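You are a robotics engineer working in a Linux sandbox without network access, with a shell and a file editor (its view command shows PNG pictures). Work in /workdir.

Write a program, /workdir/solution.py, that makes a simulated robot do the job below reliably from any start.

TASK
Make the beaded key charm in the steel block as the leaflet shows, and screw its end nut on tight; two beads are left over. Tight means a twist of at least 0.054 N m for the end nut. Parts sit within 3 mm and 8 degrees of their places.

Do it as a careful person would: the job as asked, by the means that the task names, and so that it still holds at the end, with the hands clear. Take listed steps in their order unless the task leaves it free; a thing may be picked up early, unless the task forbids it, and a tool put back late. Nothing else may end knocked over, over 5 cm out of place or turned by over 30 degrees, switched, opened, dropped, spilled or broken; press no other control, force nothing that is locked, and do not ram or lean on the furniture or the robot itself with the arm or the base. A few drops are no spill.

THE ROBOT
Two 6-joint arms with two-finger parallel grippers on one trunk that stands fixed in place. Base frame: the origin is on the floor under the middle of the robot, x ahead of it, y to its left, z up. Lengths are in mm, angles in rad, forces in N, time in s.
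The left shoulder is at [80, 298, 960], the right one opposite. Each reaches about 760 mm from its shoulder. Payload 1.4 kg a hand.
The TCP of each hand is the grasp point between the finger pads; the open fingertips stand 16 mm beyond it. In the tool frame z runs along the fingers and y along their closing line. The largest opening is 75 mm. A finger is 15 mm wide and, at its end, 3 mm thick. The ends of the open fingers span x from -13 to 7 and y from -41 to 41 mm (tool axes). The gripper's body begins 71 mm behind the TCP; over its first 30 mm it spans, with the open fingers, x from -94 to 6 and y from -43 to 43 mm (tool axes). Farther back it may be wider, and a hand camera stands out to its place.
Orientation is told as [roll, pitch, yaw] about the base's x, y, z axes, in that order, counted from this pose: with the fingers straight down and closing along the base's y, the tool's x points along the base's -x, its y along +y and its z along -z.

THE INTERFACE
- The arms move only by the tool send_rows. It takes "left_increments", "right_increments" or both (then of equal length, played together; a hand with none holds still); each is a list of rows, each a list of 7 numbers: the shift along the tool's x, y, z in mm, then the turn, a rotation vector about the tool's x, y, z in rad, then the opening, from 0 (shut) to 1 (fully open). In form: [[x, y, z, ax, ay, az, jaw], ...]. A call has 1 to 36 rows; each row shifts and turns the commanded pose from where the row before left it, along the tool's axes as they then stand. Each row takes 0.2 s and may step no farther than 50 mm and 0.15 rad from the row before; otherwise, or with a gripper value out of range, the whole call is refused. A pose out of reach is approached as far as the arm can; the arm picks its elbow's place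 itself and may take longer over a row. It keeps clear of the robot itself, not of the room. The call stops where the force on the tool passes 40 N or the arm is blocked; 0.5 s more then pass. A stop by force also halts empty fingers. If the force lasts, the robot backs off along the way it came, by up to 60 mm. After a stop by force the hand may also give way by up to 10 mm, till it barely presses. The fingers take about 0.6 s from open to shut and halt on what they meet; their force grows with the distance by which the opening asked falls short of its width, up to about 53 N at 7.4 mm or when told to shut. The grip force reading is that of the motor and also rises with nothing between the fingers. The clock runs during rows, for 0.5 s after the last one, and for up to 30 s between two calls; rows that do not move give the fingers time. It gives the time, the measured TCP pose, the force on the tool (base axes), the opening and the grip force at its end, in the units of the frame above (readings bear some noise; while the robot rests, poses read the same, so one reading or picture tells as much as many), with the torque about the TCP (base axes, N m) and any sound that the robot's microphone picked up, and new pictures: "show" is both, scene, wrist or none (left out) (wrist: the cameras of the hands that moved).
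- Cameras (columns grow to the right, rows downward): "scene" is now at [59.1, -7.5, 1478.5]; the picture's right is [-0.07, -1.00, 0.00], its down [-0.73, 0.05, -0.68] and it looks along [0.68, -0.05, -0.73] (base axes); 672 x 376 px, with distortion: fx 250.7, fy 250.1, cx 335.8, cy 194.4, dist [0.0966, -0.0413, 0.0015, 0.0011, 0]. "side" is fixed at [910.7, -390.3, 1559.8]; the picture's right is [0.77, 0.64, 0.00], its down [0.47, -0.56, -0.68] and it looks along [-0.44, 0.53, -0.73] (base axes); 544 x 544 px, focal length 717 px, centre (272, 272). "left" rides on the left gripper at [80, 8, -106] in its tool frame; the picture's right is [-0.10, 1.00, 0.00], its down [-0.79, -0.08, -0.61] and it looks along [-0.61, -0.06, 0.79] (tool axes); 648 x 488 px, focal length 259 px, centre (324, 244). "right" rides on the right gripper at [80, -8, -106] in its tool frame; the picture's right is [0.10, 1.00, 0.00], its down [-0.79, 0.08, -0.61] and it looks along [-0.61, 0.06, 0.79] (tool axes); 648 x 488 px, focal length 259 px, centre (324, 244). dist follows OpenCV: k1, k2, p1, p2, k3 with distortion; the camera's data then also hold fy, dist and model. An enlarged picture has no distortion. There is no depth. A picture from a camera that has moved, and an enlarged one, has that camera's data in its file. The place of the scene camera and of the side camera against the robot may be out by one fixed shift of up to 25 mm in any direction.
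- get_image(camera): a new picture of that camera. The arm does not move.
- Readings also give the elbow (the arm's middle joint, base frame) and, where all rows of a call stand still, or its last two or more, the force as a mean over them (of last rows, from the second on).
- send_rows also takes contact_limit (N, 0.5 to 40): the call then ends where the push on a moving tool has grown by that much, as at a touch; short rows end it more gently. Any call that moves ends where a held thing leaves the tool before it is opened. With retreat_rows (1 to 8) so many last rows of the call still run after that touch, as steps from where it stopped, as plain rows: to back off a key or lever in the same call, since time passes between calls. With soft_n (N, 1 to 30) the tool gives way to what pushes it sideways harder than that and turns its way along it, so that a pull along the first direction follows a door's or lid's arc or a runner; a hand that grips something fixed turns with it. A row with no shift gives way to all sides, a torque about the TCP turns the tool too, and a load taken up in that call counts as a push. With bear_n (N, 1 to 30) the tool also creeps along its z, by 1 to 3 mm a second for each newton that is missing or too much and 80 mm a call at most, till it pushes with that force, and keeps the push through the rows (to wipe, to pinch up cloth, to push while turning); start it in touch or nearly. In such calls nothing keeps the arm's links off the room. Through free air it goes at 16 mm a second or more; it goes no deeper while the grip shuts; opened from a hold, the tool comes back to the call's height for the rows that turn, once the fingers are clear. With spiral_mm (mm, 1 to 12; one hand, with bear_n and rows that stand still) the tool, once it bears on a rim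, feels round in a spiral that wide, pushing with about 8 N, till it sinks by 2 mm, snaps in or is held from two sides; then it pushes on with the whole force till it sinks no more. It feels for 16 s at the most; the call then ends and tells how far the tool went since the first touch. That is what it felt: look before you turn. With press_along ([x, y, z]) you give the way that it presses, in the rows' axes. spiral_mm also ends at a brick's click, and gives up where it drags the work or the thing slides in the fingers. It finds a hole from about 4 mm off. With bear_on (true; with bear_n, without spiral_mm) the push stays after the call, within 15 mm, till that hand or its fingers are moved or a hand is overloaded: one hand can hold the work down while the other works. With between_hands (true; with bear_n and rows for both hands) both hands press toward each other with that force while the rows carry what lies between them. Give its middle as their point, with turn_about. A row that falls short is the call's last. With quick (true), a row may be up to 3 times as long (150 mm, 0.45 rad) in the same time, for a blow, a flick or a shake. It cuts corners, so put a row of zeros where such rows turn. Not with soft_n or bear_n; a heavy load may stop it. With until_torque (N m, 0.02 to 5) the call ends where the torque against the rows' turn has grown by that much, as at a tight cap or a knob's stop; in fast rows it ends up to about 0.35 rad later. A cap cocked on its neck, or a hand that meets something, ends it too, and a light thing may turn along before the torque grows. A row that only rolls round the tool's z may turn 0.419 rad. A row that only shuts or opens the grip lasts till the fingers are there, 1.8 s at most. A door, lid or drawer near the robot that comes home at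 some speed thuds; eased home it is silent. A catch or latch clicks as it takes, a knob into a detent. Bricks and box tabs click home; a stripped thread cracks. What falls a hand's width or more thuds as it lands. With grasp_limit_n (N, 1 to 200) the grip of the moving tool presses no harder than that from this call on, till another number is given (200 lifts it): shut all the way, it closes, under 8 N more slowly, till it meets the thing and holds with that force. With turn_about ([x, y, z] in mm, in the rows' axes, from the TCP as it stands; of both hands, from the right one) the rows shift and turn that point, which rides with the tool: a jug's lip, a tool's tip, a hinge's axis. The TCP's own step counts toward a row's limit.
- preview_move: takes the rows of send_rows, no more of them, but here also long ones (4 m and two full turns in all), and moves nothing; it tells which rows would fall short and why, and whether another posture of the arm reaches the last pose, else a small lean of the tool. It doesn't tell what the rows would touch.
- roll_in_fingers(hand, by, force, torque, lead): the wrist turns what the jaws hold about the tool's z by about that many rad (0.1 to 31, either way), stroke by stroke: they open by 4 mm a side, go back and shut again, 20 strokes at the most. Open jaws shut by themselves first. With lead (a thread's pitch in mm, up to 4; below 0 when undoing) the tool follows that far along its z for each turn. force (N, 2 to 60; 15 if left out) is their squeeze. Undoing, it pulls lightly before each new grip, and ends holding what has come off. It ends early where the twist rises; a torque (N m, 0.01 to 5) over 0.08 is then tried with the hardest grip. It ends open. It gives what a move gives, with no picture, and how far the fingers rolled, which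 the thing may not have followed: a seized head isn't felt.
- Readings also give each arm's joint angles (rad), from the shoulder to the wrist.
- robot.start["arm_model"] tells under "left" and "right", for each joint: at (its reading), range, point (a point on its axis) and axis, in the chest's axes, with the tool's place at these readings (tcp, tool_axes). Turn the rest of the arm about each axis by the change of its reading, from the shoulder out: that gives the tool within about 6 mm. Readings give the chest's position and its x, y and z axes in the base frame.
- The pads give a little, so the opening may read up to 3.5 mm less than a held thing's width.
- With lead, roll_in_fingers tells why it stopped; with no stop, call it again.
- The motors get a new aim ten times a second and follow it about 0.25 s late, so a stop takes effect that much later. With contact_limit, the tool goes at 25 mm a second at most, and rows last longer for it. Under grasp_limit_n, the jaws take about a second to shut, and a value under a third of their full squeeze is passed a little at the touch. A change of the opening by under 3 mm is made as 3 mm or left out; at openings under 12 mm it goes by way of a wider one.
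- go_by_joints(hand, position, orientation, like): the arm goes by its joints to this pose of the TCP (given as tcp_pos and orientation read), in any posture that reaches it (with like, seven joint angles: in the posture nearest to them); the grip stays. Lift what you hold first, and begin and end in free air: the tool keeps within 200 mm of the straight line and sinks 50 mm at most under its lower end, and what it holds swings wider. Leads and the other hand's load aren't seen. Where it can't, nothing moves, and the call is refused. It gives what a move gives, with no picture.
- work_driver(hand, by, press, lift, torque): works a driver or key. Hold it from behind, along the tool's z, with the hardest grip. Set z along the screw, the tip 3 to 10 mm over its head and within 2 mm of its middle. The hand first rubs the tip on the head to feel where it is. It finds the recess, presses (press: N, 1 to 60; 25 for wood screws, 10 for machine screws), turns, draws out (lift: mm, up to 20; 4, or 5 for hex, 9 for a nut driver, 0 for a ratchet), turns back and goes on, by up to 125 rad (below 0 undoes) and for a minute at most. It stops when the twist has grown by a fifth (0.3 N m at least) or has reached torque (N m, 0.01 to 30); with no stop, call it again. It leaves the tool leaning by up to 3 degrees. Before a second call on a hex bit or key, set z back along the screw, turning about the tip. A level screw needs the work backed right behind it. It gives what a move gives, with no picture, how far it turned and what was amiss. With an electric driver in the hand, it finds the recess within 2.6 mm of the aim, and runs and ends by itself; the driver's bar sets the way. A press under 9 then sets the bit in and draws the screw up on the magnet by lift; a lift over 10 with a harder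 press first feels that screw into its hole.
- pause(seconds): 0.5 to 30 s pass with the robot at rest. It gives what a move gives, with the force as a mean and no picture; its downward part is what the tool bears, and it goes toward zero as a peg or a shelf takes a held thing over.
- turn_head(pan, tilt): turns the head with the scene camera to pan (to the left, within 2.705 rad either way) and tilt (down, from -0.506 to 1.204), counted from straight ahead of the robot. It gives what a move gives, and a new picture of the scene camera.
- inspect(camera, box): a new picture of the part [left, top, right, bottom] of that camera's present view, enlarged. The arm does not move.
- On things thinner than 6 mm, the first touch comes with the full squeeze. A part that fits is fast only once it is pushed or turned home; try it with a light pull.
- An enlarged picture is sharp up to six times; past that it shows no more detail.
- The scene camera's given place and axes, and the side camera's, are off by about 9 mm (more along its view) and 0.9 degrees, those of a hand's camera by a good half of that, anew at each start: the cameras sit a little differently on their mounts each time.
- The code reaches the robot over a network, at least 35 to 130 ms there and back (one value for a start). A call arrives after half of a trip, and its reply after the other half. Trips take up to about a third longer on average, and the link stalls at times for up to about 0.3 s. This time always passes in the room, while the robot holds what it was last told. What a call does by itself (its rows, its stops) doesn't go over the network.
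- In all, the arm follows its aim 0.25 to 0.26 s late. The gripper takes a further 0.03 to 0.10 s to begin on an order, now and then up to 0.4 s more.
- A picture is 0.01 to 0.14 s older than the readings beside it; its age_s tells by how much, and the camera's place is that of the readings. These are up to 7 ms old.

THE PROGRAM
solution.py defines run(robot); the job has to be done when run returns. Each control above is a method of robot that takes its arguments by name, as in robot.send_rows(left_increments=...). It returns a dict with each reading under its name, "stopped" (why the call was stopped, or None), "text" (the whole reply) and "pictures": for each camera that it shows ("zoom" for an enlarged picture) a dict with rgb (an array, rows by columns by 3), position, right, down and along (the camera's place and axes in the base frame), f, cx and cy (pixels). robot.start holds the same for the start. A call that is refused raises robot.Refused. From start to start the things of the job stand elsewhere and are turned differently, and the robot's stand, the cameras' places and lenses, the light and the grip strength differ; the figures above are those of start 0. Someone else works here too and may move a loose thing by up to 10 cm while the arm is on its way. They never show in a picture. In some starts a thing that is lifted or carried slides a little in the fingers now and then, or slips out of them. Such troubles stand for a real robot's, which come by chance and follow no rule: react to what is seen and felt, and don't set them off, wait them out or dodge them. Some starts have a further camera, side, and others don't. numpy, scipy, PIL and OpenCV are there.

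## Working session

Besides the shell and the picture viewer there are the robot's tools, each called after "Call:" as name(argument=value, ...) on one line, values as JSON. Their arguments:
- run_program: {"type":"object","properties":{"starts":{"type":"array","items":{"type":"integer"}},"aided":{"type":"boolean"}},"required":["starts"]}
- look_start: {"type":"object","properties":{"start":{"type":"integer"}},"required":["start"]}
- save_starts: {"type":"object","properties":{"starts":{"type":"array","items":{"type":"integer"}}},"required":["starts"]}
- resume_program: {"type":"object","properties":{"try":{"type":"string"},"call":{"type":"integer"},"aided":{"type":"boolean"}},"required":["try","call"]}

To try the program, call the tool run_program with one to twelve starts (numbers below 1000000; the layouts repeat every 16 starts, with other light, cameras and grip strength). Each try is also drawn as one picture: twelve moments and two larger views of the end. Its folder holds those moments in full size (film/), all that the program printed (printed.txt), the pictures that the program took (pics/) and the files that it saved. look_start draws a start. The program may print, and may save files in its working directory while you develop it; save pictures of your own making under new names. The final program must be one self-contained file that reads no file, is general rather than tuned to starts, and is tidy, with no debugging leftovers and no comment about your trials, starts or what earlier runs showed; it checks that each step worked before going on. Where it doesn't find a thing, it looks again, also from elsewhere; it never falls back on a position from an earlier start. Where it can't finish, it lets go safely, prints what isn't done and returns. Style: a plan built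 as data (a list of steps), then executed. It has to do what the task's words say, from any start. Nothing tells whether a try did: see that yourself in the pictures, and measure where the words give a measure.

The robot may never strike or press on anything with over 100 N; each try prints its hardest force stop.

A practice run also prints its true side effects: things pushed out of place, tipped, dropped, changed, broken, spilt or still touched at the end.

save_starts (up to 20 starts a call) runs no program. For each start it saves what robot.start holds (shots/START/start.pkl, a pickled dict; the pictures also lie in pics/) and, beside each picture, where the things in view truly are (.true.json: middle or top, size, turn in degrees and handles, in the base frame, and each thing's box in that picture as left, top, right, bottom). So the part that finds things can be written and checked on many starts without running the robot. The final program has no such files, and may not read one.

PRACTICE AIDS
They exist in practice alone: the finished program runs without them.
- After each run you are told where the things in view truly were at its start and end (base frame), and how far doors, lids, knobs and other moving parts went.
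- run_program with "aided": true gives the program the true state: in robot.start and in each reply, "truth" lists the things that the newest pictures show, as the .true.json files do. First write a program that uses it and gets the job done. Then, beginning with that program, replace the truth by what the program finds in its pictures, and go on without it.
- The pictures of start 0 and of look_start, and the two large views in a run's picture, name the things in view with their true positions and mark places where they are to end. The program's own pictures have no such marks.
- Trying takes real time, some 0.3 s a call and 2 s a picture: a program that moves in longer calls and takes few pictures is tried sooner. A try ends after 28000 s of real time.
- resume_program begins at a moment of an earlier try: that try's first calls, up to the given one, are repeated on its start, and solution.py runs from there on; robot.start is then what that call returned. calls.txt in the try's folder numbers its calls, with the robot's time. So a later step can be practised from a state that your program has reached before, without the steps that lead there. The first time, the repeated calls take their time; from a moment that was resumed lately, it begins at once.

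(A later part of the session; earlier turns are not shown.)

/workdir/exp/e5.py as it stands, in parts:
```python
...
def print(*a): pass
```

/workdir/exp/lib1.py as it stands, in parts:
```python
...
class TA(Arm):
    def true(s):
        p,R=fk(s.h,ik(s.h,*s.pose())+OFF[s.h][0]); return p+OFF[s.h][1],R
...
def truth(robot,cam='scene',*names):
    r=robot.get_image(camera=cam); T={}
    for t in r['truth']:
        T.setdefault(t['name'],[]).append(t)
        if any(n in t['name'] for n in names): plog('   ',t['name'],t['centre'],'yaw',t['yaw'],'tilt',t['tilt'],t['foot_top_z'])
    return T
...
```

```bash
cd /workdir && cat src/10_geometry.py dev/collect1.py
```

```text
"""Makes the beaded key charm: bar into the block, seven beads onto it, end nut screwed tight.

The head camera finds the things. Each arm's true geometry is then measured against the block and
the boards. Every part is measured again from close by before it is taken, and once more in the
fingers, by both hand cameras, before it is put in its place. Lengths are in mm.
"""
from dataclasses import dataclass, field

import cv2
import numpy as np
from numpy.lib.stride_tricks import sliding_window_view
from scipy.optimize import least_squares, linear_sum_assignment
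from scipy.spatial.transform import Rotation

# ---------------------------------------------------------------------------------- geometry

EYE = np.eye(3)
UP = EYE[2]
DOWNWARD = np.diag([-1.0, 1.0, -1.0])
TABLE = 740.0
rad = np.radians


class Trouble(Exception):
    """A step did not work; it may work when it is tried afresh."""


def norm(v):
    return np.linalg.norm(v, axis=-1)


def unit(v):
    return v / np.maximum(norm(v), 1e-9)[..., None]


def dot(a, b):
    return (a * b).sum(-1)


def rotate(R, v):
    return np.einsum('...ij,...j->...i', R, v)


def about(axis, angle):
    """Turns about the x (0), y (1) or z (2) axis, by one angle or by an array of them."""
    R = np.zeros(np.shape(angle) + (3, 3))
    i, j = (axis + 1) % 3, (axis + 2) % 3
    R[..., axis, axis] = 1
    R[..., i, i] = R[..., j, j] = np.cos(angle)
    R[..., j, i] = np.sin(angle)
    R[..., i, j] = -R[..., j, i]
    return R


def turn(vector):
    return Rotation.from_rotvec(vector).as_matrix()


def turn_of(R):
    return Rotation.from_matrix(R).as_rotvec()


def swing(a, b):
    """The shortest turn that takes the direction a to the direction b."""
    axis = np.cross(a, b)
    return turn(unit(axis) * np.arctan2(norm(axis), dot(a, b))[..., None])


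def degrees_between(a, b):
    return np.degrees(np.arccos(np.clip(dot(unit(a), unit(b)), -1, 1)))


def heading(v):
    return np.arctan2(v[..., 1], v[..., 0])


def hand(yaw, lean, roll=0.0):
    """Tool axes for fingers that lean out of the vertical toward the heading yaw (all in rad)."""
    return about(2, yaw) @ about(1, -np.asarray(lean)) @ about(0, roll) @ DOWNWARD


def grid(*ranges):
    """All combinations of the ranges, as one flat array for each."""
    return [g.ravel() for g in np.meshgrid(*ranges, indexing='ij')]


class Pose:
    """A rigid frame, or an array of them: place p and axes R."""

    def __init__(self, p, R=EYE):
        p, R = np.asarray(p, float), np.asarray(R, float)
        count = np.broadcast_shapes(p.shape[:-1], R.shape[:-2])
        self.p, self.R = np.broadcast_to(p, count + (3,)), np.broadcast_to(R, count + (3, 3))

    def __matmul__(self, other):
        return Pose(self.p + rotate(self.R, other.p), self.R @ other.R)

    def __getitem__(self, index):
        return Pose(self.p[index], self.R[index])

    def __len__(self):
        return len(self.p)

    @property
    def z(self):
        return self.R[..., 2]

    def inverse(self):
        back = np.swapaxes(self.R, -1, -2)
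        return Pose(-rotate(back, self.p), back)

    def at(self, point):
        return self.p + rotate(self.R, np.asarray(point, float))

    def place(self, points):
        return self.p[..., None, :] + points @ np.swapaxes(self.R, -1, -2)

    def local(self, points):
        return (points - self.p) @ self.R

    def moved(self, shift):
        return Pose(self.p + shift, self.R)

    def turned(self, R, centre):
        return Pose(centre + rotate(R, self.p - centre), R @ self.R)

    def nudged(self, step):
        """Shifted by step[:3] and turned by step[3:], both in the frame's own axes."""
        return self @ Pose(step[:3], turn(step[3:]))

    def toward(self, other, share):
        return Pose(self.p + share * (other.p - self.p), self.R @ turn(share * turn_of(self.R.T @ other.R)))


# ---------------------------------------------------------------------------------- the arms

SIDES = {'left': 1, 'right': -1}
SHOULDER, UPPER_ARM, FOREARM, WRIST = 20.0, 264.0, np.array([245.0, 0, 60]), 74.0
FLANGE_TO_TCP = np.array([-44.0, 0, -166.3])
JOINT_LOW = np.array([-2.0, -1.536, -1.536, -3.107, -1.536, -2.059])
JOINT_HIGH = np.array([2.0, 2.059, 1.3, -0.035, 1.536, 2.059])
FULL_OPENING = 75.0


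def arm_base(side):
    return np.array([60.0, 300.0 * SIDES[side], 960.0])


def arm_chain(side, q):
    """Shoulder, elbow, both wrist joints and the tool's pose at the joint angles q."""
    R = about(2, q[..., 0])
    points = [arm_base(side) + SHOULDER * R[..., 0]]
    for joint, link in ((1, UPPER_ARM * UP), (2, FOREARM), (3, -WRIST * UP)):
        R = R @ about(1, q[..., joint])
        points.append(points[-1] + R @ link)
    R = R @ about(0, q[..., 4]) @ about(2, q[..., 5])
    return points, Pose(points[-1] + R @ FLANGE_TO_TCP, R @ DOWNWARD)


def tool_at(side, q):
    return arm_chain(side, q)[1]


def joints_for(side, tool):
    """Joint angles, elbow up, that put the tool at a pose; nan where it is out of reach."""
    wrist = tool.at(FLANGE_TO_TCP) - arm_base(side)
    yaw = heading(wrist)
    M = about(2, -yaw) @ tool.R @ DOWNWARD
    pitch = np.arctan2(M[..., 0, 2], M[..., 2, 2])
    out = norm(wrist[..., :2]) - SHOULDER + WRIST * np.sin(pitch)
    rise = wrist[..., 2] + WRIST * np.cos(pitch)
    forearm = norm(FOREARM)
    cosine = (out ** 2 + rise ** 2 - UPPER_ARM ** 2 - forearm ** 2) / (2 * UPPER_ARM * forearm)
    bend = np.arccos(np.where(np.abs(cosine) <= 1, cosine, np.nan))
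    shoulder = np.arctan2(out, rise) - np.arctan2(forearm * np.sin(bend), UPPER_ARM + forearm * np.cos(bend))
    elbow = bend - np.arctan2(FOREARM[0], FOREARM[2])
    return np.stack([yaw, shoulder, elbow, pitch - shoulder - elbow, np.arcsin(np.clip(-M[..., 1, 2], -1, 1)),
                     np.arctan2(M[..., 1, 0], M[..., 1, 1])], -1)


def joint_room(q):
    """How far, in rad, the tightest joint is from its limit or the elbow from being stretched."""
    low = np.where(np.arange(6) == 2, -1.05, JOINT_LOW)
    return np.nan_to_num(np.minimum(q - low, JOINT_HIGH - q).min(-1), nan=-1.0)


@dataclass
class Calibration:
    """How an arm and its camera truly stand, against what the readings tell."""
    side: str
    offsets: np.ndarray = field(default_factory=lambda: np.zeros(6))
    shift: np.ndarray = field(default_factory=lambda: np.zeros(3))
    mount: np.ndarray = field(default_factory=lambda: np.zeros(6))

    def tool(self, q):
        return tool_at(self.side, q + self.offsets).moved(self.shift)

    def joints(self, tool):
        return joints_for(self.side, tool.moved(-self.shift)) - self.offsets

    def camera(self, q, mounted):
        return self.tool(q) @ mounted.nudged(self.mount)
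import pickle
def pose_of(r,h):
    o=r[h+'_orientation']; return Pose(r[h+'_tcp_pos'],about(2,o[2])@about(1,o[1])@about(0,o[0])@DOWNWARD)
def stations(h,B,board,home):
    s=SIDES[h]; A=np.array([[-.1*s,1,0],[-.79,-.08*s,-.61],[-.61,-.06*s,.79]]).T
    x,y,z,yaw,lean,roll=grid(np.arange(240,481,40),np.arange(-40,321,60)*s,(945,1010),rad(np.arange(-120,121,20)),rad((0,15,30,45,60)),rad((-15,0,15)))
    tool=Pose(np.stack([x,y,z],-1),hand(yaw,lean,roll)); q=joints_for(h,tool); cam=tool@Pose([80,8*s,-106],A); ok=joint_room(q)>.15
    for P,m in ((B,45),(board,35)):
        X=cam.inverse().at(P); u,v=(X[:,:2]/X[:,2:]*259+[324,244]).T
        ok&=(X[:,2]>0)&(np.abs(u-324)<260)&(v>m)&(v<205-m)&(norm(X)<430)&(unit(P-cam.p)[:,2]<-.5)
    q=q[ok]; w=np.array([1.5,1.5,1.5,1,1,.6]); out=[q[np.argmax(norm((q-q.mean(0))*w))]]
    while len(out)<6: out.append(q[np.argmax(norm((q[:,None]-np.array(out))*w).min(1))])
    tour=[home]
    while out: tour.append(out.pop(int(np.argmin(np.abs(np.array(out)-tour[-1]).max(1)))))
    return tour[1:]
def run(robot):
    aim={h:Pose(pose_of(robot.start,h).p,DOWNWARD) for h in SIDES}; D={'head':[],'cal':[]}
    def rows(h,q1):
        q0=joints_for(h,aim[h]); n=int(max(np.abs(q1-q0).max()/.11,norm(tool_at(h,q1).p-aim[h].p)/38,norm(turn_of(aim[h].R.T@tool_at(h,q1).R))/.125))+1; out=[]
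        for i in range(1,n+1):
            t=tool_at(h,q0+(q1-q0)*i/n); d=aim[h].inverse()@t; k=int(max(norm(d.p)/49,norm(turn_of(d.R))/.148))+1; a=aim[h]
            for j in range(1,k+1):
                b=a.toward(t,j/k); d=aim[h].inverse()@b; out.append([*map(float,d.p),*map(float,turn_of(d.R)),1.0]); aim[h]=b
        return out+[[0,0,0,0,0,0,1.0]]
    def go(h,q,**kw):
        rs=rows(h,q)
        for i in range(0,len(rs),36): r=robot.send_rows(**{h+'_increments':rs[i:i+36]},**(kw if i+36>=len(rs) else {}))
        return r
    home={h:joints_for(h,Pose([230,460*s,1000],DOWNWARD)) for h,s in SIDES.items()}
    for h in SIDES: go(h,home[h])
    r=robot.turn_head(pan=0,tilt=1.0); pic=r['pictures']['scene']; D['wide']=pic; T=r['truth']; D['truth']=T
    def zoom(P,w):
        X=np.array([pic['right'],pic['down'],pic['along']])@(np.array(P)-pic['position']); x=X[:2]/X[2]; q=x@x; x=x*(1+pic['dist'][0]*q+pic['dist'][1]*q*q)
        w=int(w*pic['f']); h=round(w*378/672); u=np.clip(x[0]*pic['f']+pic['cx'],w/2,672-w/2); v=np.clip(x[1]*pic['f']+pic['cy'],h/2,376-h/2)
        z=robot.inspect(camera='scene',box=[int(u-w/2),int(v-h/2),int(u-w/2)+w,int(v-h/2)+h]); D['head'].append(z['pictures']['zoom'])
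    zoom([570,20,740],1.25)
    C={t['name']:np.array(t['centre']) for t in T}; B=C['slotted steel block']
    for x in (75,-100):
        for y in (270,0,-270): zoom(B+[x,y,0],.42)
    for h,s in SIDES.items():
        for q in stations(h,B,C['bead board' if s>0 else 'bar board'],home[h]):
            r=go(h,q,show='wrist'); D['cal'].append((h,{k:v for k,v in r.items() if k!='pictures'},r['pictures'][h]))
        go(h,home[h])
    pickle.dump(D,open('data.pkl','wb'))
```

```bash
cd /workdir && cat tools/campose.py tools/an4.py tools/mont.py tools/last.sh exp/lib1.py; ls shots/0 shots/0/pics; python3 -c "
import json;d=json.load(open('shots/0/pics/000_scene.true.json'));print(json.dumps(d)[:3000])"
```

```text
import sys; exec(open('/workdir/exp/lib0.py').read())
import cv2
from scipy.optimize import least_squares
from scipy.ndimage import map_coordinates as mc
def rect(c,yaw,a,b,z):
    Z=rz(np.radians(yaw)); P=[np.array([c[0],c[1],0])+Z@[sx*a/2,sy*b/2,0]+[0,0,z] for sx,sy in((1,1),(-1,1),(-1,-1),(1,-1))]
    return [(P[i],P[(i+1)%4]) for i in range(4)]
def model(x=None):
    x=np.zeros(10) if x is None else x
    E=rect([512,68],-90,80,60,768)+rect([484+x[0],245+x[1]],-85+x[2],142+x[6],122+x[6],746+x[7])+rect([492+x[3],-112+x[4]],-90+x[5],142+x[6],122+x[6],746+x[7])
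    P=[];T=[]
    for a,b in E:
        for t in np.linspace(.06,.94,24): P.append(a+(b-a)*t);T.append((b-a)/np.linalg.norm(b-a))
    return np.array(P),np.array(T)
def proj(pic,C,R,P):
    X=(P-C)@R; return np.stack([X[...,0]/X[...,2]*pic['f']+pic['cx'],X[...,1]/X[...,2]*pic['f']+pic['cy']],-1),X[...,2]
def camof(pic):
    R=np.array([pic['right'],pic['down'],pic['along']],float).T
    U,_,V=np.linalg.svd(R); return np.array(pic['position'],float),U@V
def samp(img,uv): return mc(img,[uv[...,1]-0.5,uv[...,0]-0.5],order=1,mode='constant')
def vis(uv,z): 
    u,v=uv[...,0],uv[...,1]
    return (z>30)&(u>4)&(u<644)&(v>4)&(v<484)&~((v>205)&(u>130)&(u<540))
def fit(pic):
    g=np.log(pic['rgb'].astype(np.float32)+15); C,R=camof(pic); P,T=model()
    def grads(s):
        b=cv2.GaussianBlur(g[...,0],(0,0),s); return cv2.Sobel(b,cv2.CV_32F,1,0)/8,cv2.Sobel(b,cv2.CV_32F,0,1)/8
    gx,gy=grads(2.0)
    cen=np.repeat(np.array([P[i*96:(i+1)*96].mean(0) for i in range(3)]),96,0)
    def normals(C,R):
        uv,z=proj(pic,C,R,P); t=proj(pic,C,R,P+T)[0]-uv; t/=np.linalg.norm(t,axis=1)[:,None]; n=np.stack([-t[:,1],t[:,0]],1)
        n*=np.sign(((uv-proj(pic,C,R,P+(cen-P)*.01)[0])*n).sum(1))[:,None]
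        return uv,z,n
    uv,z,n=normals(C,R); best=[]
    a=np.radians(np.arange(-8,8.1,0.8)); W=np.stack(np.meshgrid(a,a,a),-1).reshape(-1,3)
    tcp=C+R@[0,0,130]
    Rs=Rot.from_rotvec(W).as_matrix()@R
    X=np.einsum('pi,kij->kpj',P[::2]-C,Rs); U=X[...,:2]/X[...,2:]*pic['f']+[pic['cx'],pic['cy']]
    s=(np.clip(samp(gx,U)*n[::2,0]+samp(gy,U)*n[::2,1],-.02,.08)*vis(U,X[...,2])).sum(1)
    res=[]
    for k in np.argsort(-s)[:6]:
      R1=Rs[k];C1=C.copy()
      for rad,sg in ((8,1.5),(5,1),(3,.7),(2,.6),(1.5,.6)):
        hx,hy=grads(sg); uv,z,n=normals(C1,R1); ts=np.arange(-rad,rad+.01,.1)
        U=uv[:,None]+ts[None,:,None]*n[:,None]; G=samp(hx,U)*n[:,:1]+samp(hy,U)*n[:,1:]
        G[:96]=np.abs(G[:96])
        j=G.argmax(1); ok=vis(uv,z)&(G.max(1)>.04)&(j>0)&(j<len(ts)-1); M=U[np.arange(len(U)),j]
        if ok.sum()<30: break
        f=lambda x:np.r_[((proj(pic,C1+x[:3],ex(x[3:])@R1,P)[0]-M)*n).sum(1)[ok],(C1+x[:3]-C)*.02]
        r=least_squares(f,np.zeros(6),loss='cauchy',f_scale=rad/5,x_scale=[1,1,1,.004,.004,.004]); C1=C1+r.x[:3];R1=ex(r.x[3:])@R1
      else: res.append(((np.abs(r.fun[:-3])<.4).sum(),vis(uv,z).sum(),C1,R1,ok,M,n))
    return max(res,key=lambda t:t[0]) if res else None
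if __name__=='__main__':
    d=sys.argv[1]; LOG=pickle.load(open(d+'/log.pkl','rb')); out=[]
    for e in LOG:
        if e['tag']!='cal': continue
        pic=e['pics'][0][1]; r=fit(pic)
        if r is None: continue
        C,R=camof(pic); out.append((e,r))
    pickle.dump(out,open(d+'/fit.pkl','wb'))
from an2 import *
D=pickle.load(open('view/cams.pkl','rb'))
def fk2(h,q,E):
    # E: 7x6 small errors before every joint & at the end
    p=np.array([60,300*SIDE[h],960.]);R=np.eye(3)
    steps=[(rz,[20,0,0]),(ry,[0,0,L1]),(ry,[245,0,60]),(ry,[0,0,-74]),(rx,[0,0,0]),(rz,[-44,0,-166.3])]
    for i,(f,t) in enumerate(steps):
        p=p+R@E[i,:3];R=R@ex(E[i,3:])@f(q[i]);p=p+R@t
    return p,R@R0
for d in ('runs/004_start0','runs/004_start16'):
  for h in SIDE:
    S=[s for s in D if s[0]==d and s[1]==h and s[5]>110]
    pre=[]
    for _,_,e,(C,R),(Ct,Rt_),n in S:
        p=np.array(e['r'][h+'_tcp_pos']);Rt=rpy(e['r'][h+'_orientation']);q=ik(h,p,Rt)
        pre.append((q,Rt.T@(C-p),Rt.T@R,grav(h,q),np.clip((q-ik(h,e['p'],e['R']))/0.005,-1,1),Ct,Rt_))
    for mode in ('off base','off comp base','off comp bl base','off comp bl base tilt'):
        def pred(x,q,c,Rc,t,sg):
            dq=x[:6].copy();E=np.zeros((6,6))
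            if 'comp' in mode: dq+=x[12:18]*t
            if 'bl' in mode: dq+=x[18:24]*sg
            if 'gain' in mode: dq+=x[24:30]*q
            if 'rot' in mode: E[:,3:]=x[30:48].reshape(6,3)
            if 'tr' in mode: E[:,:3]=x[48:66].reshape(6,3)
            if 'base' in mode: E[0,:3]=x[48:51]*4
            if 'tilt' in mode: E[0,3:5]=x[30:32]
            p2,R2=fk2(h,q+dq,E); return p2+R2@(c+x[6:9]),R2@ex(x[9:12])@Rc
        sc=np.r_[[.05]*6,[4]*3,[.008]*3,[.01]*6,[.005]*6,[.02]*6,[.03]*18,[5]*18]
        def f(x):
            o=[]
            for q,c,Rc,t,sg,Ct,Rt in pre:
                C,R=pred(x,q,c,Rc,t,sg); o.append(np.r_[C-Ct,rv(R@Rt.T)*250])
            return np.r_[np.concatenate(o),x/sc]
        r=least_squares(f,np.zeros(66),x_scale=sc,max_nfev=6); x=r.x; e=r.fun[:-66].reshape(-1,6)
        print(d[-7:],h[0],len(S),mode,'| pos',np.sqrt((e[:,:3]**2).mean(0)),'deg',np.degrees(np.sqrt((e[:,3:]**2).mean(0))/250),'off',np.degrees(x[:6]))
        print('    cam',x[6:9],np.degrees(x[9:12]),'comp',x[13:17]*1000,'bl',x[18:24]*1000,'base',x[48:51]*4,np.degrees(x[30:32]))
import sys
from PIL import Image
def mont(files, out, cols, scale=1.0):
    ims=[Image.open(f).convert('RGB') for f in files]
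    ims=[i.resize((int(i.width*scale),int(i.height*scale)),Image.LANCZOS) for i in ims]
    w=max(i.width for i in ims); h=max(i.height for i in ims)
    rows=(len(ims)+cols-1)//cols
    M=Image.new('RGB',(w*cols,h*rows))
    for k,i in enumerate(ims): M.paste(i,((k%cols)*w,(k//cols)*h))
    M.save(out)
if __name__=='__main__':
    mont(sys.argv[4:], sys.argv[1], int(sys.argv[2]), float(sys.argv[3]))
d=$(ls -d runs/* | tail -1); echo $d; cat $d/log.txt | sed 's/M \[[^]]*\]//' | tr -s ' ' | cut -c1-140; python3 tools/mont.py view/a.png ${2:-4} ${3:-.7} $(ls $d/pics/*zoom.png | tail -${1:-4}); tail -1 $d/calls.txt
OFF={'left':(np.radians([-1.09,-.38,-.1,4.61,2.89,-4.26]),np.array([16,-3.3,-3.])),'right':(np.radians([-.39,.19,.05,3.64,.18,1.22]),np.array([12,.3,-2.3]))}
import builtins
def plog(*a):
    builtins.print(*a,file=open('log.txt','a'))
class TA(Arm):
    def true(s):
        p,R=fk(s.h,ik(s.h,*s.pose())+OFF[s.h][0]); return p+OFF[s.h][1],R
    def toread(s,p,R):
        q=ik(s.h,np.array(p,float)-OFF[s.h][1],R)
        assert q is not None,('reach',p)
        return fk(s.h,q-OFF[s.h][0])
    def send(s,rows,tag='',**kw):
        for i in range(0,len(rows),36):
            s.last=s.r.send_rows(**{s.h+'_increments':rows[i:i+36]},**kw)
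        p,R=s.true()
        LOG.append(dict(tag=tag,h=s.h,p=s.p.copy(),R=s.R.copy(),r={k:v for k,v in s.last.items() if k!='pictures'}))
        l=s.last
        plog(tag,s.h[0],'t%.1f'%l['time_s'],'true',p,'dp',s.pose()[0]-s.p,'F',l[s.h+'_force'],'M',l[s.h+'_moment'],'o',l[s.h+'_opening'],l[s.h+'_finger_force'],l['stopped'] or '')
        return s.last
    def far(s,p,R,tag='',**kw):
        jgo(s,*s.toread(p,R),tag,**kw); s.tp,s.tR=np.array(p,float),R
    def fix(s,n=2,tol=.5):
        for i in range(n):
            p,R=s.toread(s.tp,s.tR); p0,R0_=s.pose(); d=p-p0
            if np.linalg.norm(d)<tol: break
            s.go(s.p+d*.9,ex(rv(R@R0_.T)*.9)@s.R,'fix',still=1)
    def to(s,p,R=None,tag='',fix=2,**kw):
        R=s.tR if R is None else R
        p1,R1=s.toread(p,R); p0,R0_=s.toread(s.tp,s.tR); s.tp,s.tR=np.array(p,float),R
        r=s.go(s.p+p1-p0,R1@R0_.T@s.R,tag,**kw); s.fix(fix); return r
    def grip(s,w,**kw): return s.go(s.p,jaw=w/75,still=2,tag='grip',**kw)
    def sync(s): s.tp,s.tR=s.true()
def truth(robot,cam='scene',*names):
    r=robot.get_image(camera=cam); T={}
    for t in r['truth']:
        T.setdefault(t['name'],[]).append(t)
        if any(n in t['name'] for n in names): plog('   ',t['name'],t['centre'],'yaw',t['yaw'],'tilt',t['tilt'],t['foot_top_z'])
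    return T
def look(robot,arm,P,w=108):
    p,R=arm.true(); C=p+R@(np.array([80,8*SIDE[arm.h],-106.])+({'left':[8.08,-2.77,-6.19],'right':[3,-8,-5]}[arm.h]))
    pic=robot.start['pictures'].get(arm.h)
    s=SIDE[arm.h]; A=np.array([[-.1*s,1,0],[-.79,-.08*s,-.61],[-.61,-.06*s,.79]])
    X=A@R.T@(np.array(P)-C); u,v=X[:2]/X[2]*259+[324,244]; h=w*488/648
    u=np.clip(u,w/2,648-w/2);v=np.clip(v,h/2,488-h/2)
    r=robot.inspect(camera=arm.h,box=[int(u-w/2),int(v-h/2),int(u-w/2)+w,int(v-h/2)+int(h)]); return r
def arms(robot):
    robot.start=robot.pause(seconds=.5)
    L,R=TA(robot,'left'),TA(robot,'right'); L.sync(); R.sync(); return L,R
def nearest(T,name,P):
    return min([t for k in T if name in k for t in T[k]],key=lambda t:np.linalg.norm(np.array(t['centre'])-P))
def creep(A,goal,step=4,tag='creep',tol=.8,n=14):
    """descend to goal with lateral feedback"""
    goal=np.array(goal,float); A.tp=goal
    for i in range(n):
        p,R=A.true(); d=goal-p
        if d[2]>-tol: break
        A.go(A.p+np.r_[d[:2]*.6,max(d[2],-step)],ex(rv(A.tR@R.T)*.4)@A.R,tag,n=2)
def path(A,poses,tag,jaw=None,**kw):
    rows=[]
    for p,R in poses:
        p1,R1=A.toread(p,R); p0,R0_=A.toread(A.tp,A.tR); A.tp,A.tR=np.array(p,float),R
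        rows+=A.rows(A.p+p1-p0,R1@R0_.T@A.R,jaw=jaw,speed=45,turn=.14)
    return A.send(rows,tag,**kw)
def swing(A,c,deg,dz=0,step=5,tag='swing',**kw):
    n=int(np.ceil(abs(deg)/step)); p,R=A.tp,A.tR
    return path(A,[(c+rz(np.radians(deg*i/n))@(p-c)+[0,0,dz*i/n],rz(np.radians(deg*i/n))@R) for i in range(1,n+1)],tag,**kw)
def nb(robot,cam='left'):
    T=truth(robot,cam); n=T['end nut'][0]; b=T['charm bar'][0]; k=T.get('slotted steel block',[{}])[0]
    plog('     nut',n['centre'],n['yaw'],n['tilt'],n['foot_top_z'],'bar',b['centre'],b['yaw'],b['tilt'],b['foot_top_z'],k.get('yaw'))
def settle(A,n=2):
    for i in range(n):
        p,R=A.true(); d=A.tp-p
        if np.abs(d).max()<1: break
        A.go(A.p+d*.6,ex(rv(A.tR@R.T)*.5)@A.R,'settle',n=1)
shots/0:
pics
start.pkl

shots/0/pics:
000_left.json
000_left.png
000_left.true.json
000_right.json
000_right.png
000_right.true.json
000_scene.json
000_scene.png
000_scene.true.json
000_side.json
000_side.png
000_side.true.json
{"time_s": 0.0, "things": [{"name": "charm bar", "centre": [527.0, -72.0, 810.0], "size": [16.0, 16.0, 129.0], "yaw": -90.0, "tilt": 3, "foot_top_z": [746.0, 875.0], "box": [341, 215, 345, 237]}, {"name": "brass spacer bead", "centre": [572.0, 245.0, 745.0], "size": [16.0, 15.0, 10.0], "yaw": -70.0, "tilt": 0, "foot_top_z": [740.0, 750.0]}, {"name": "round birch bead", "centre": [424.0, 258.0, 755.0], "size": [21.0, 20.0, 18.0], "yaw": -161.0, "tilt": 0, "foot_top_z": [746.0, 764.0], "box": [234, 268, 241, 275]}, {"name": "teal faceted bead", "centre": [459.0, -79.0, 754.0], "size": [23.0, 20.0, 17.0], "yaw": 12.0, "tilt": 0, "foot_top_z": [746.0, 763.0], "box": [344, 251, 351, 258]}, {"name": "white disc bead", "centre": [484.0, 171.0, 751.0], "size": [25.0, 24.0, 11.0], "yaw": 65.0, "tilt": 0, "foot_top_z":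 [746.0, 757.0], "box": [265, 248, 274, 256]}, {"name": "round red bead", "centre": [590.0, 339.0, 748.0], "size": [19.0, 18.0, 16.0], "yaw": 45.0, "tilt": 0, "foot_top_z": [740.0, 756.0]}, {"name": "walnut barrel bead", "centre": [449.0, 294.0, 756.0], "size": [16.0, 15.0, 20.0], "yaw": -85.0, "tilt": 0, "foot_top_z": [746.0, 766.0], "box": [223, 260, 230, 268]}, {"name": "brass spacer bead", "centre": [504.0, -184.0, 751.0], "size": [16.0, 15.0, 10.0], "yaw": -23.0, "tilt": 0, "foot_top_z": [746.0, 756.0]}, {"name": "end nut", "centre": [527.0, -29.0, 747.0], "size": [16.0, 16.0, 15.0], "yaw": 108.0, "tilt": 0, "foot_top_z": [740.0, 755.0]}, {"name": "bead board", "centre": [484.0, 245.0, 743.0], "size": [150.0, 130.0, 6.0], "yaw": -85.0, "tilt": 0, "foot_top_z": [740.0, 746.0], "box": [218, 235, 271, 279]}, {"name": "round blue bead", "centre": [524.0, 196.0, 754.0], "size": [20.0, 19.0, 17.0], "yaw": -85.0, "tilt": 0, "foot_top_z": [746.0, 763.0], "box": [260, 239, 267, 245]}, {"name": "slotted steel block", "centre": [512.0, 68.0, 754.0], "size": [80.0, 60.0, 28.0], "yaw": -90.0, "tilt": 0, "foot_top_z": [740.0, 768.0], "box": [289, 232, 315, 253]}, {"name": "yellow faceted bead", "centre": [462.0, -114.0, 753.0], "size": [21.0, 18.0, 15.0], "yaw": -90.0, "tilt": 0, "foot_top_z": [746.0, 761.0], "box": [355, 250, 361, 256]}, {"name": "bar board", "centre": [492.0, -112.0, 748.0], "size": [150.0, 130.0, 17.0], "yaw": -90.0, "tilt": 0, "foot_top_z": [740.0, 757.0], "box": [333, 229, 383, 266]}]}
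```

View /workdir/start0/pics/000_scene.png

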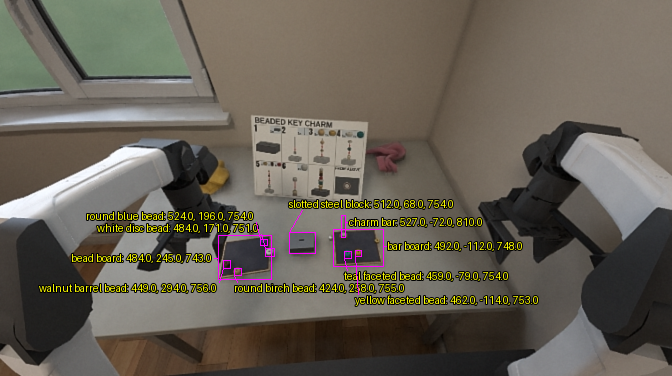

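```bash
cd /workdir && cat > tools/mktruth.py <<'E'
import json,glob,pickle
out={}
for k in range(16):
    T={}
    for f in glob.glob(f'shots/{k}/pics/*.true.json'):
        for t in json.load(open(f))['things']:
            t.pop('box',None); T[(t['name'],tuple(t['centre']))]=t
    out[k]=list(T.values()); print(k,len(T),[ (t['name'],t['centre']) for t in out[k] if 'block' in t['name'] or 'board' in t['name']])
pickle.dump(out,open('dev/truth.pkl','wb'))
E
python3 tools/mktruth.py
python3 - <<'E'
s=open('/workdir/dev/collect1.py').read()
s=s.replace("T=r['truth']; D['truth']=T","import os; T=pickle.load(open('/workdir/dev/truth.pkl','rb'))[int(os.getcwd().split('start')[-1])%16]; D['truth']=T")
open('/workdir/dev/collect1.py','w').write(s)
E
cat src/10_geometry.py dev/collect1.py > solution.py; ls runs/019_start0 runs/019_start0/pics; cat runs/019_start0/calls.txt
```

```text
0 14 [('bead board', [484.0, 245.0, 743.0]), ('slotted steel block', [512.0, 68.0, 754.0]), ('bar board', [492.0, -112.0, 748.0])]
1 10 []
2 14 [('bead board', [509.0, 204.0, 743.0]), ('slotted steel block', [562.0, 18.0, 754.0]), ('bar board', [537.0, -160.0, 748.0])]
3 15 [('bar board', [442.0, -212.0, 748.0]), ('slotted steel block', [462.0, -32.0, 754.0]), ('bead board', [442.0, 148.0, 743.0])]
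4 12 [('bar board', [442.0, -162.0, 748.0]), ('bead board', [429.0, 207.0, 743.0])]
5 12 [('bead board', [492.0, 248.0, 743.0]), ('bar board', [492.0, -112.0, 748.0])]
6 14 [('bead board', [445.0, 197.0, 743.0]), ('slotted steel block', [512.0, 18.0, 754.0]), ('bar board', [507.0, -154.0, 748.0])]
7 14 [('bar board', [492.0, -212.0, 748.0]), ('slotted steel block', [512.0, -32.0, 754.0]), ('bead board', [492.0, 148.0, 743.0])]
8 14 [('bead board', [429.0, 261.0, 743.0]), ('bar board', [442.0, -112.0, 748.0]), ('slotted steel block', [462.0, 68.0, 754.0])]
9 14 [('bead board', [492.0, 198.0, 743.0]), ('slotted steel block', [512.0, 18.0, 754.0]), ('bar board', [492.0, -162.0, 748.0])]
10 14 [('bead board', [452.0, 207.0, 743.0]), ('slotted steel block', [462.0, 18.0, 754.0]), ('bar board', [442.0, -162.0, 748.0])]
11 13 [('bead board', [525.0, 302.0, 743.0]), ('slotted steel block', [562.0, 118.0, 754.0])]
12 12 [('bar board', [492.0, -112.0, 748.0]), ('bead board', [492.0, 248.0, 743.0])]
13 15 [('bead board', [457.0, 301.0, 743.0]), ('slotted steel block', [462.0, 118.0, 754.0]), ('bar board', [442.0, -62.0, 748.0])]
14 11 [('bead board', [523.0, 205.0, 743.0])]
15 15 [('bead board', [442.0, 148.0, 743.0]), ('slotted steel block', [462.0, -32.0, 754.0]), ('bar board', [468.0, -207.0, 748.0])]
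runs/019_start0:
calls.txt
film
film.png
pics
printed.txt
solution.py

runs/019_start0/pics:
000_left.json
000_left.png
000_right.json
000_right.png
000_scene.json
000_scene.png
000_side.json
000_side.png
003_scene.json
003_scene.png
004_zoom.json
004_zoom.png
1 2.2 s send_rows
2 3.6 s send_rows
3 4.8 s turn_head
4 4.8 s inspect
```

```bash
cd /workdir && python3 tools/mont.py view/a.png 2 1 runs/019_start0/pics/003_scene.png runs/019_start0/pics/004_zoom.png runs/019_start1/pics/004_zoom.png runs/019_start14/pics/004_zoom.png; cat runs/019_start0/printed.txt | tail -5; ls runs/019_start1/pics
```

```text
  File "solution.py", line 239, in run
    C={t['name']:np.array(t['centre']) for t in T}; B=C['slotted steel block']
                                                      ~^^^^^^^^^^^^^^^^^^^^^^^
KeyError: 'slotted steel block'
000_left.json
000_left.png
000_right.json
000_right.png
000_scene.json
000_scene.png
000_side.json
000_side.png
003_scene.json
003_scene.png
004_zoom.json
004_zoom.png
```

View /workdir/view/a.png

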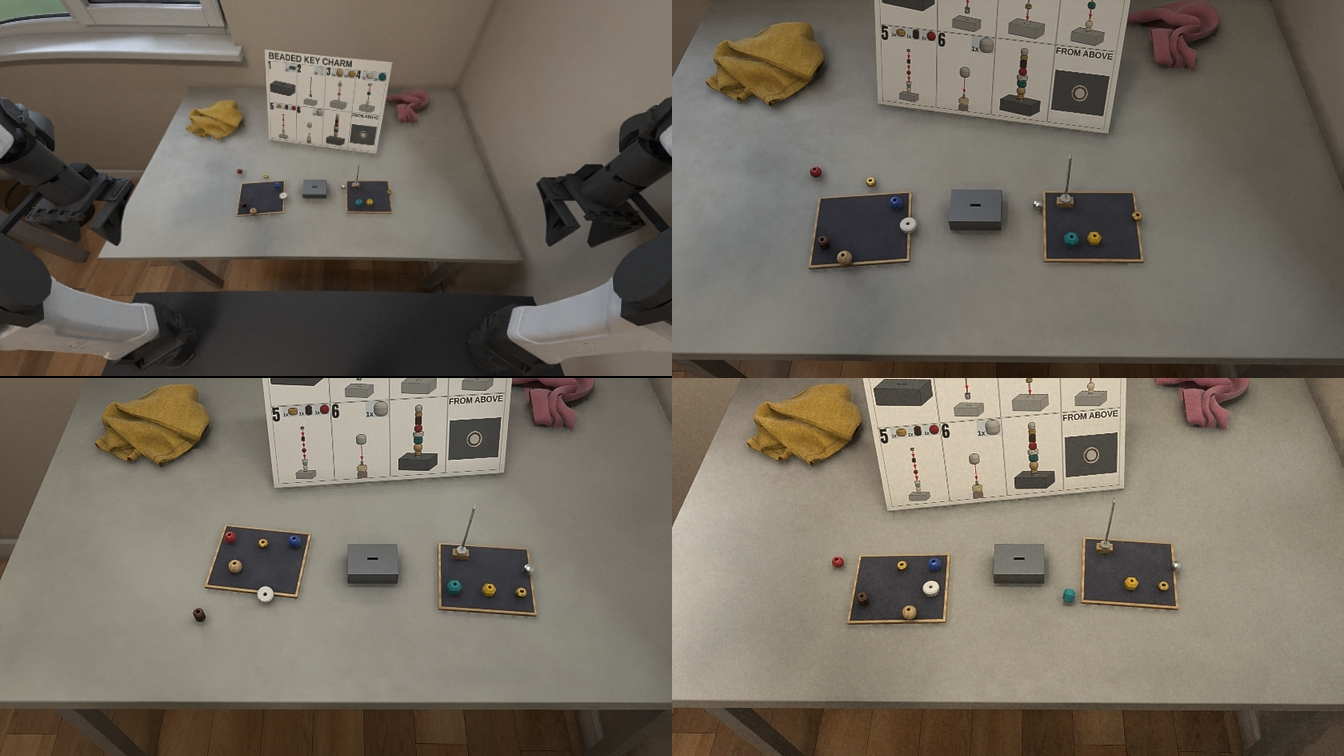

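```bash
cd /workdir && cat exp/e3.py | head -40; python3 - <<'E'
import pickle
L=pickle.load(open('runs/005_start0/log.pkl','rb'))
for e in L[:8]: print({k:(type(v).__name__ if k in('r','pics','R','p') else v) for k,v in e.items()}, [ (n,list(p.keys())) for n,p in e.get('pics',[])][:1], list(e.get('r',{}).keys())[:3])
E
python3 tools/mont.py view/a.png 5 .5 runs/005_start0/pics/*zoom.png
```

```text
OFF={'left':(np.radians([-1.09,-.38,-.1,4.61,2.89,-4.26]),np.array([16,-3.3,-3.])),'right':(np.radians([-.39,.19,.05,3.64,.18,1.22]),np.array([12,.3,-2.3]))}
def toread(h,p,R):
    q=ik(h,p-OFF[h][1],R)
    if q is None: return None
    q=q-OFF[h][0]
    return fk(h,q) if okq(q) else None
def run(robot):
    import os
    print(os.getcwd(), os.path.exists('/workdir/NOTES.md'), os.cpu_count())
    T={}
    for t in robot.start['truth']: T[(t['name'],tuple(t['centre']))]=t
    A={h:Arm(robot,h) for h in SIDE}
    for h in A: jgo(A[h],np.array(PARK[h][0]),PARK[h][1],'park')
    by=[t['centre'][1] for t in T.values() if 'charm' in t['name']][0]+140
    for h in A:
        a=A[h]
        for t in T.values():
            c=np.array(t['centre'])
            if (c[1]>by)!=(h=='left') or 'board' in t['name'] or 'leaflet' in t['name'] or 'blue' in t['name'] or 'yellow' in t['name']: continue
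            if 'bead' in t['name'] and t['tilt']==0 and by!=68: continue
            az=np.degrees(np.arctan2(c[1]-300*SIDE[h],c[0]-60))
            for lean,back,up,da in ((10,20,70,0),(35,50,25,-15)):
                if 'charm' in t['name']: c=np.array([c[0],c[1],765 if lean==10 else 860]); back=70; up=60 if lean==10 else 10
                if 'block' in t['name']: c=np.array([c[0],c[1],768])
                yaw=az+da
                if 'block' in t['name'] or 'nut' in t['name']: yaw=0 if lean==10 else -20; back+=30
                p=c+rz(np.radians(yaw))@[-back,0,up]; R=ori(yaw,lean); pr=toread(h,p,R)
                bar=[np.array(t['centre']) for t in T.values() if 'charm' in t['name']][0]
                if pr is None or (np.hypot(*(p-bar)[:2])<68): continue
                hi=toread(h,np.array([p[0]-30,p[1],930]),R)
                if hi is None: continue
                jgo(a,*hi,'hi'); r=a.go(*pr,'close '+t['name'],still=2,show='wrist'); keep(r)
                d=R.T@(c-p)-[80,8*SIDE[h],-106]; s=SIDE[h]
                u=324+259*(d@[-.1*s,1,0])/(d@[-.61,-.06*s,.79]); v=244+259*(d@[-.79,-.08*s,-.61])/(d@[-.61,-.06*s,.79])
                v=max(v,42)
                keep(robot.inspect(camera=h,box=[int(u-54),int(v-41),int(u+54),int(v+41)])); LOG[-1]['truth']=t
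                a.go(*hi,'hi')
        jgo(a,np.array(PARK[h][0]),PARK[h][1],'park')
    pickle.dump(LOG,open('log.pkl','wb'))
_print=print
{'tag': 'park', 'h': 'left', 'p': 'ndarray', 'R': 'ndarray', 'r': 'dict'} [] ['stopped', 'text', 'time_s']
{'tag': 'park', 'h': 'right', 'p': 'ndarray', 'R': 'ndarray', 'r': 'dict'} [] ['stopped', 'text', 'time_s']
{'tag': 'hi', 'h': 'left', 'p': 'ndarray', 'R': 'ndarray', 'r': 'dict'} [] ['stopped', 'text', 'time_s']
{'tag': 'close brass spacer bead', 'h': 'left', 'p': 'ndarray', 'R': 'ndarray', 'r': 'dict', 'pics': 'list', 'truth': {'name': 'brass spacer bead', 'centre': [572.0, 245.0, 745.0], 'size': [16.0, 15.0, 10.0], 'yaw': -70.0, 'tilt': 0, 'foot_top_z': [740.0, 750.0]}} [('left', ['position', 'right', 'down', 'along', 'f', 'cx', 'cy', 'age_s', 'rgb'])] ['stopped', 'text', 'time_s']
{'tag': 'hi', 'h': 'left', 'p': 'ndarray', 'R': 'ndarray', 'r': 'dict'} [] ['stopped', 'text', 'time_s']
{'tag': 'hi', 'h': 'left', 'p': 'ndarray', 'R': 'ndarray', 'r': 'dict'} [] ['stopped', 'text', 'time_s']
{'tag': 'close brass spacer bead', 'h': 'left', 'p': 'ndarray', 'R': 'ndarray', 'r': 'dict', 'pics': 'list', 'truth': {'name': 'brass spacer bead', 'centre': [572.0, 245.0, 745.0], 'size': [16.0, 15.0, 10.0], 'yaw': -70.0, 'tilt': 0, 'foot_top_z': [740.0, 750.0]}} [('left', ['position', 'right', 'down', 'along', 'f', 'cx', 'cy', 'age_s', 'rgb'])] ['stopped', 'text', 'time_s']
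{'tag': 'hi', 'h': 'left', 'p': 'ndarray', 'R': 'ndarray', 'r': 'dict'} [] ['stopped', 'text', 'time_s']
```

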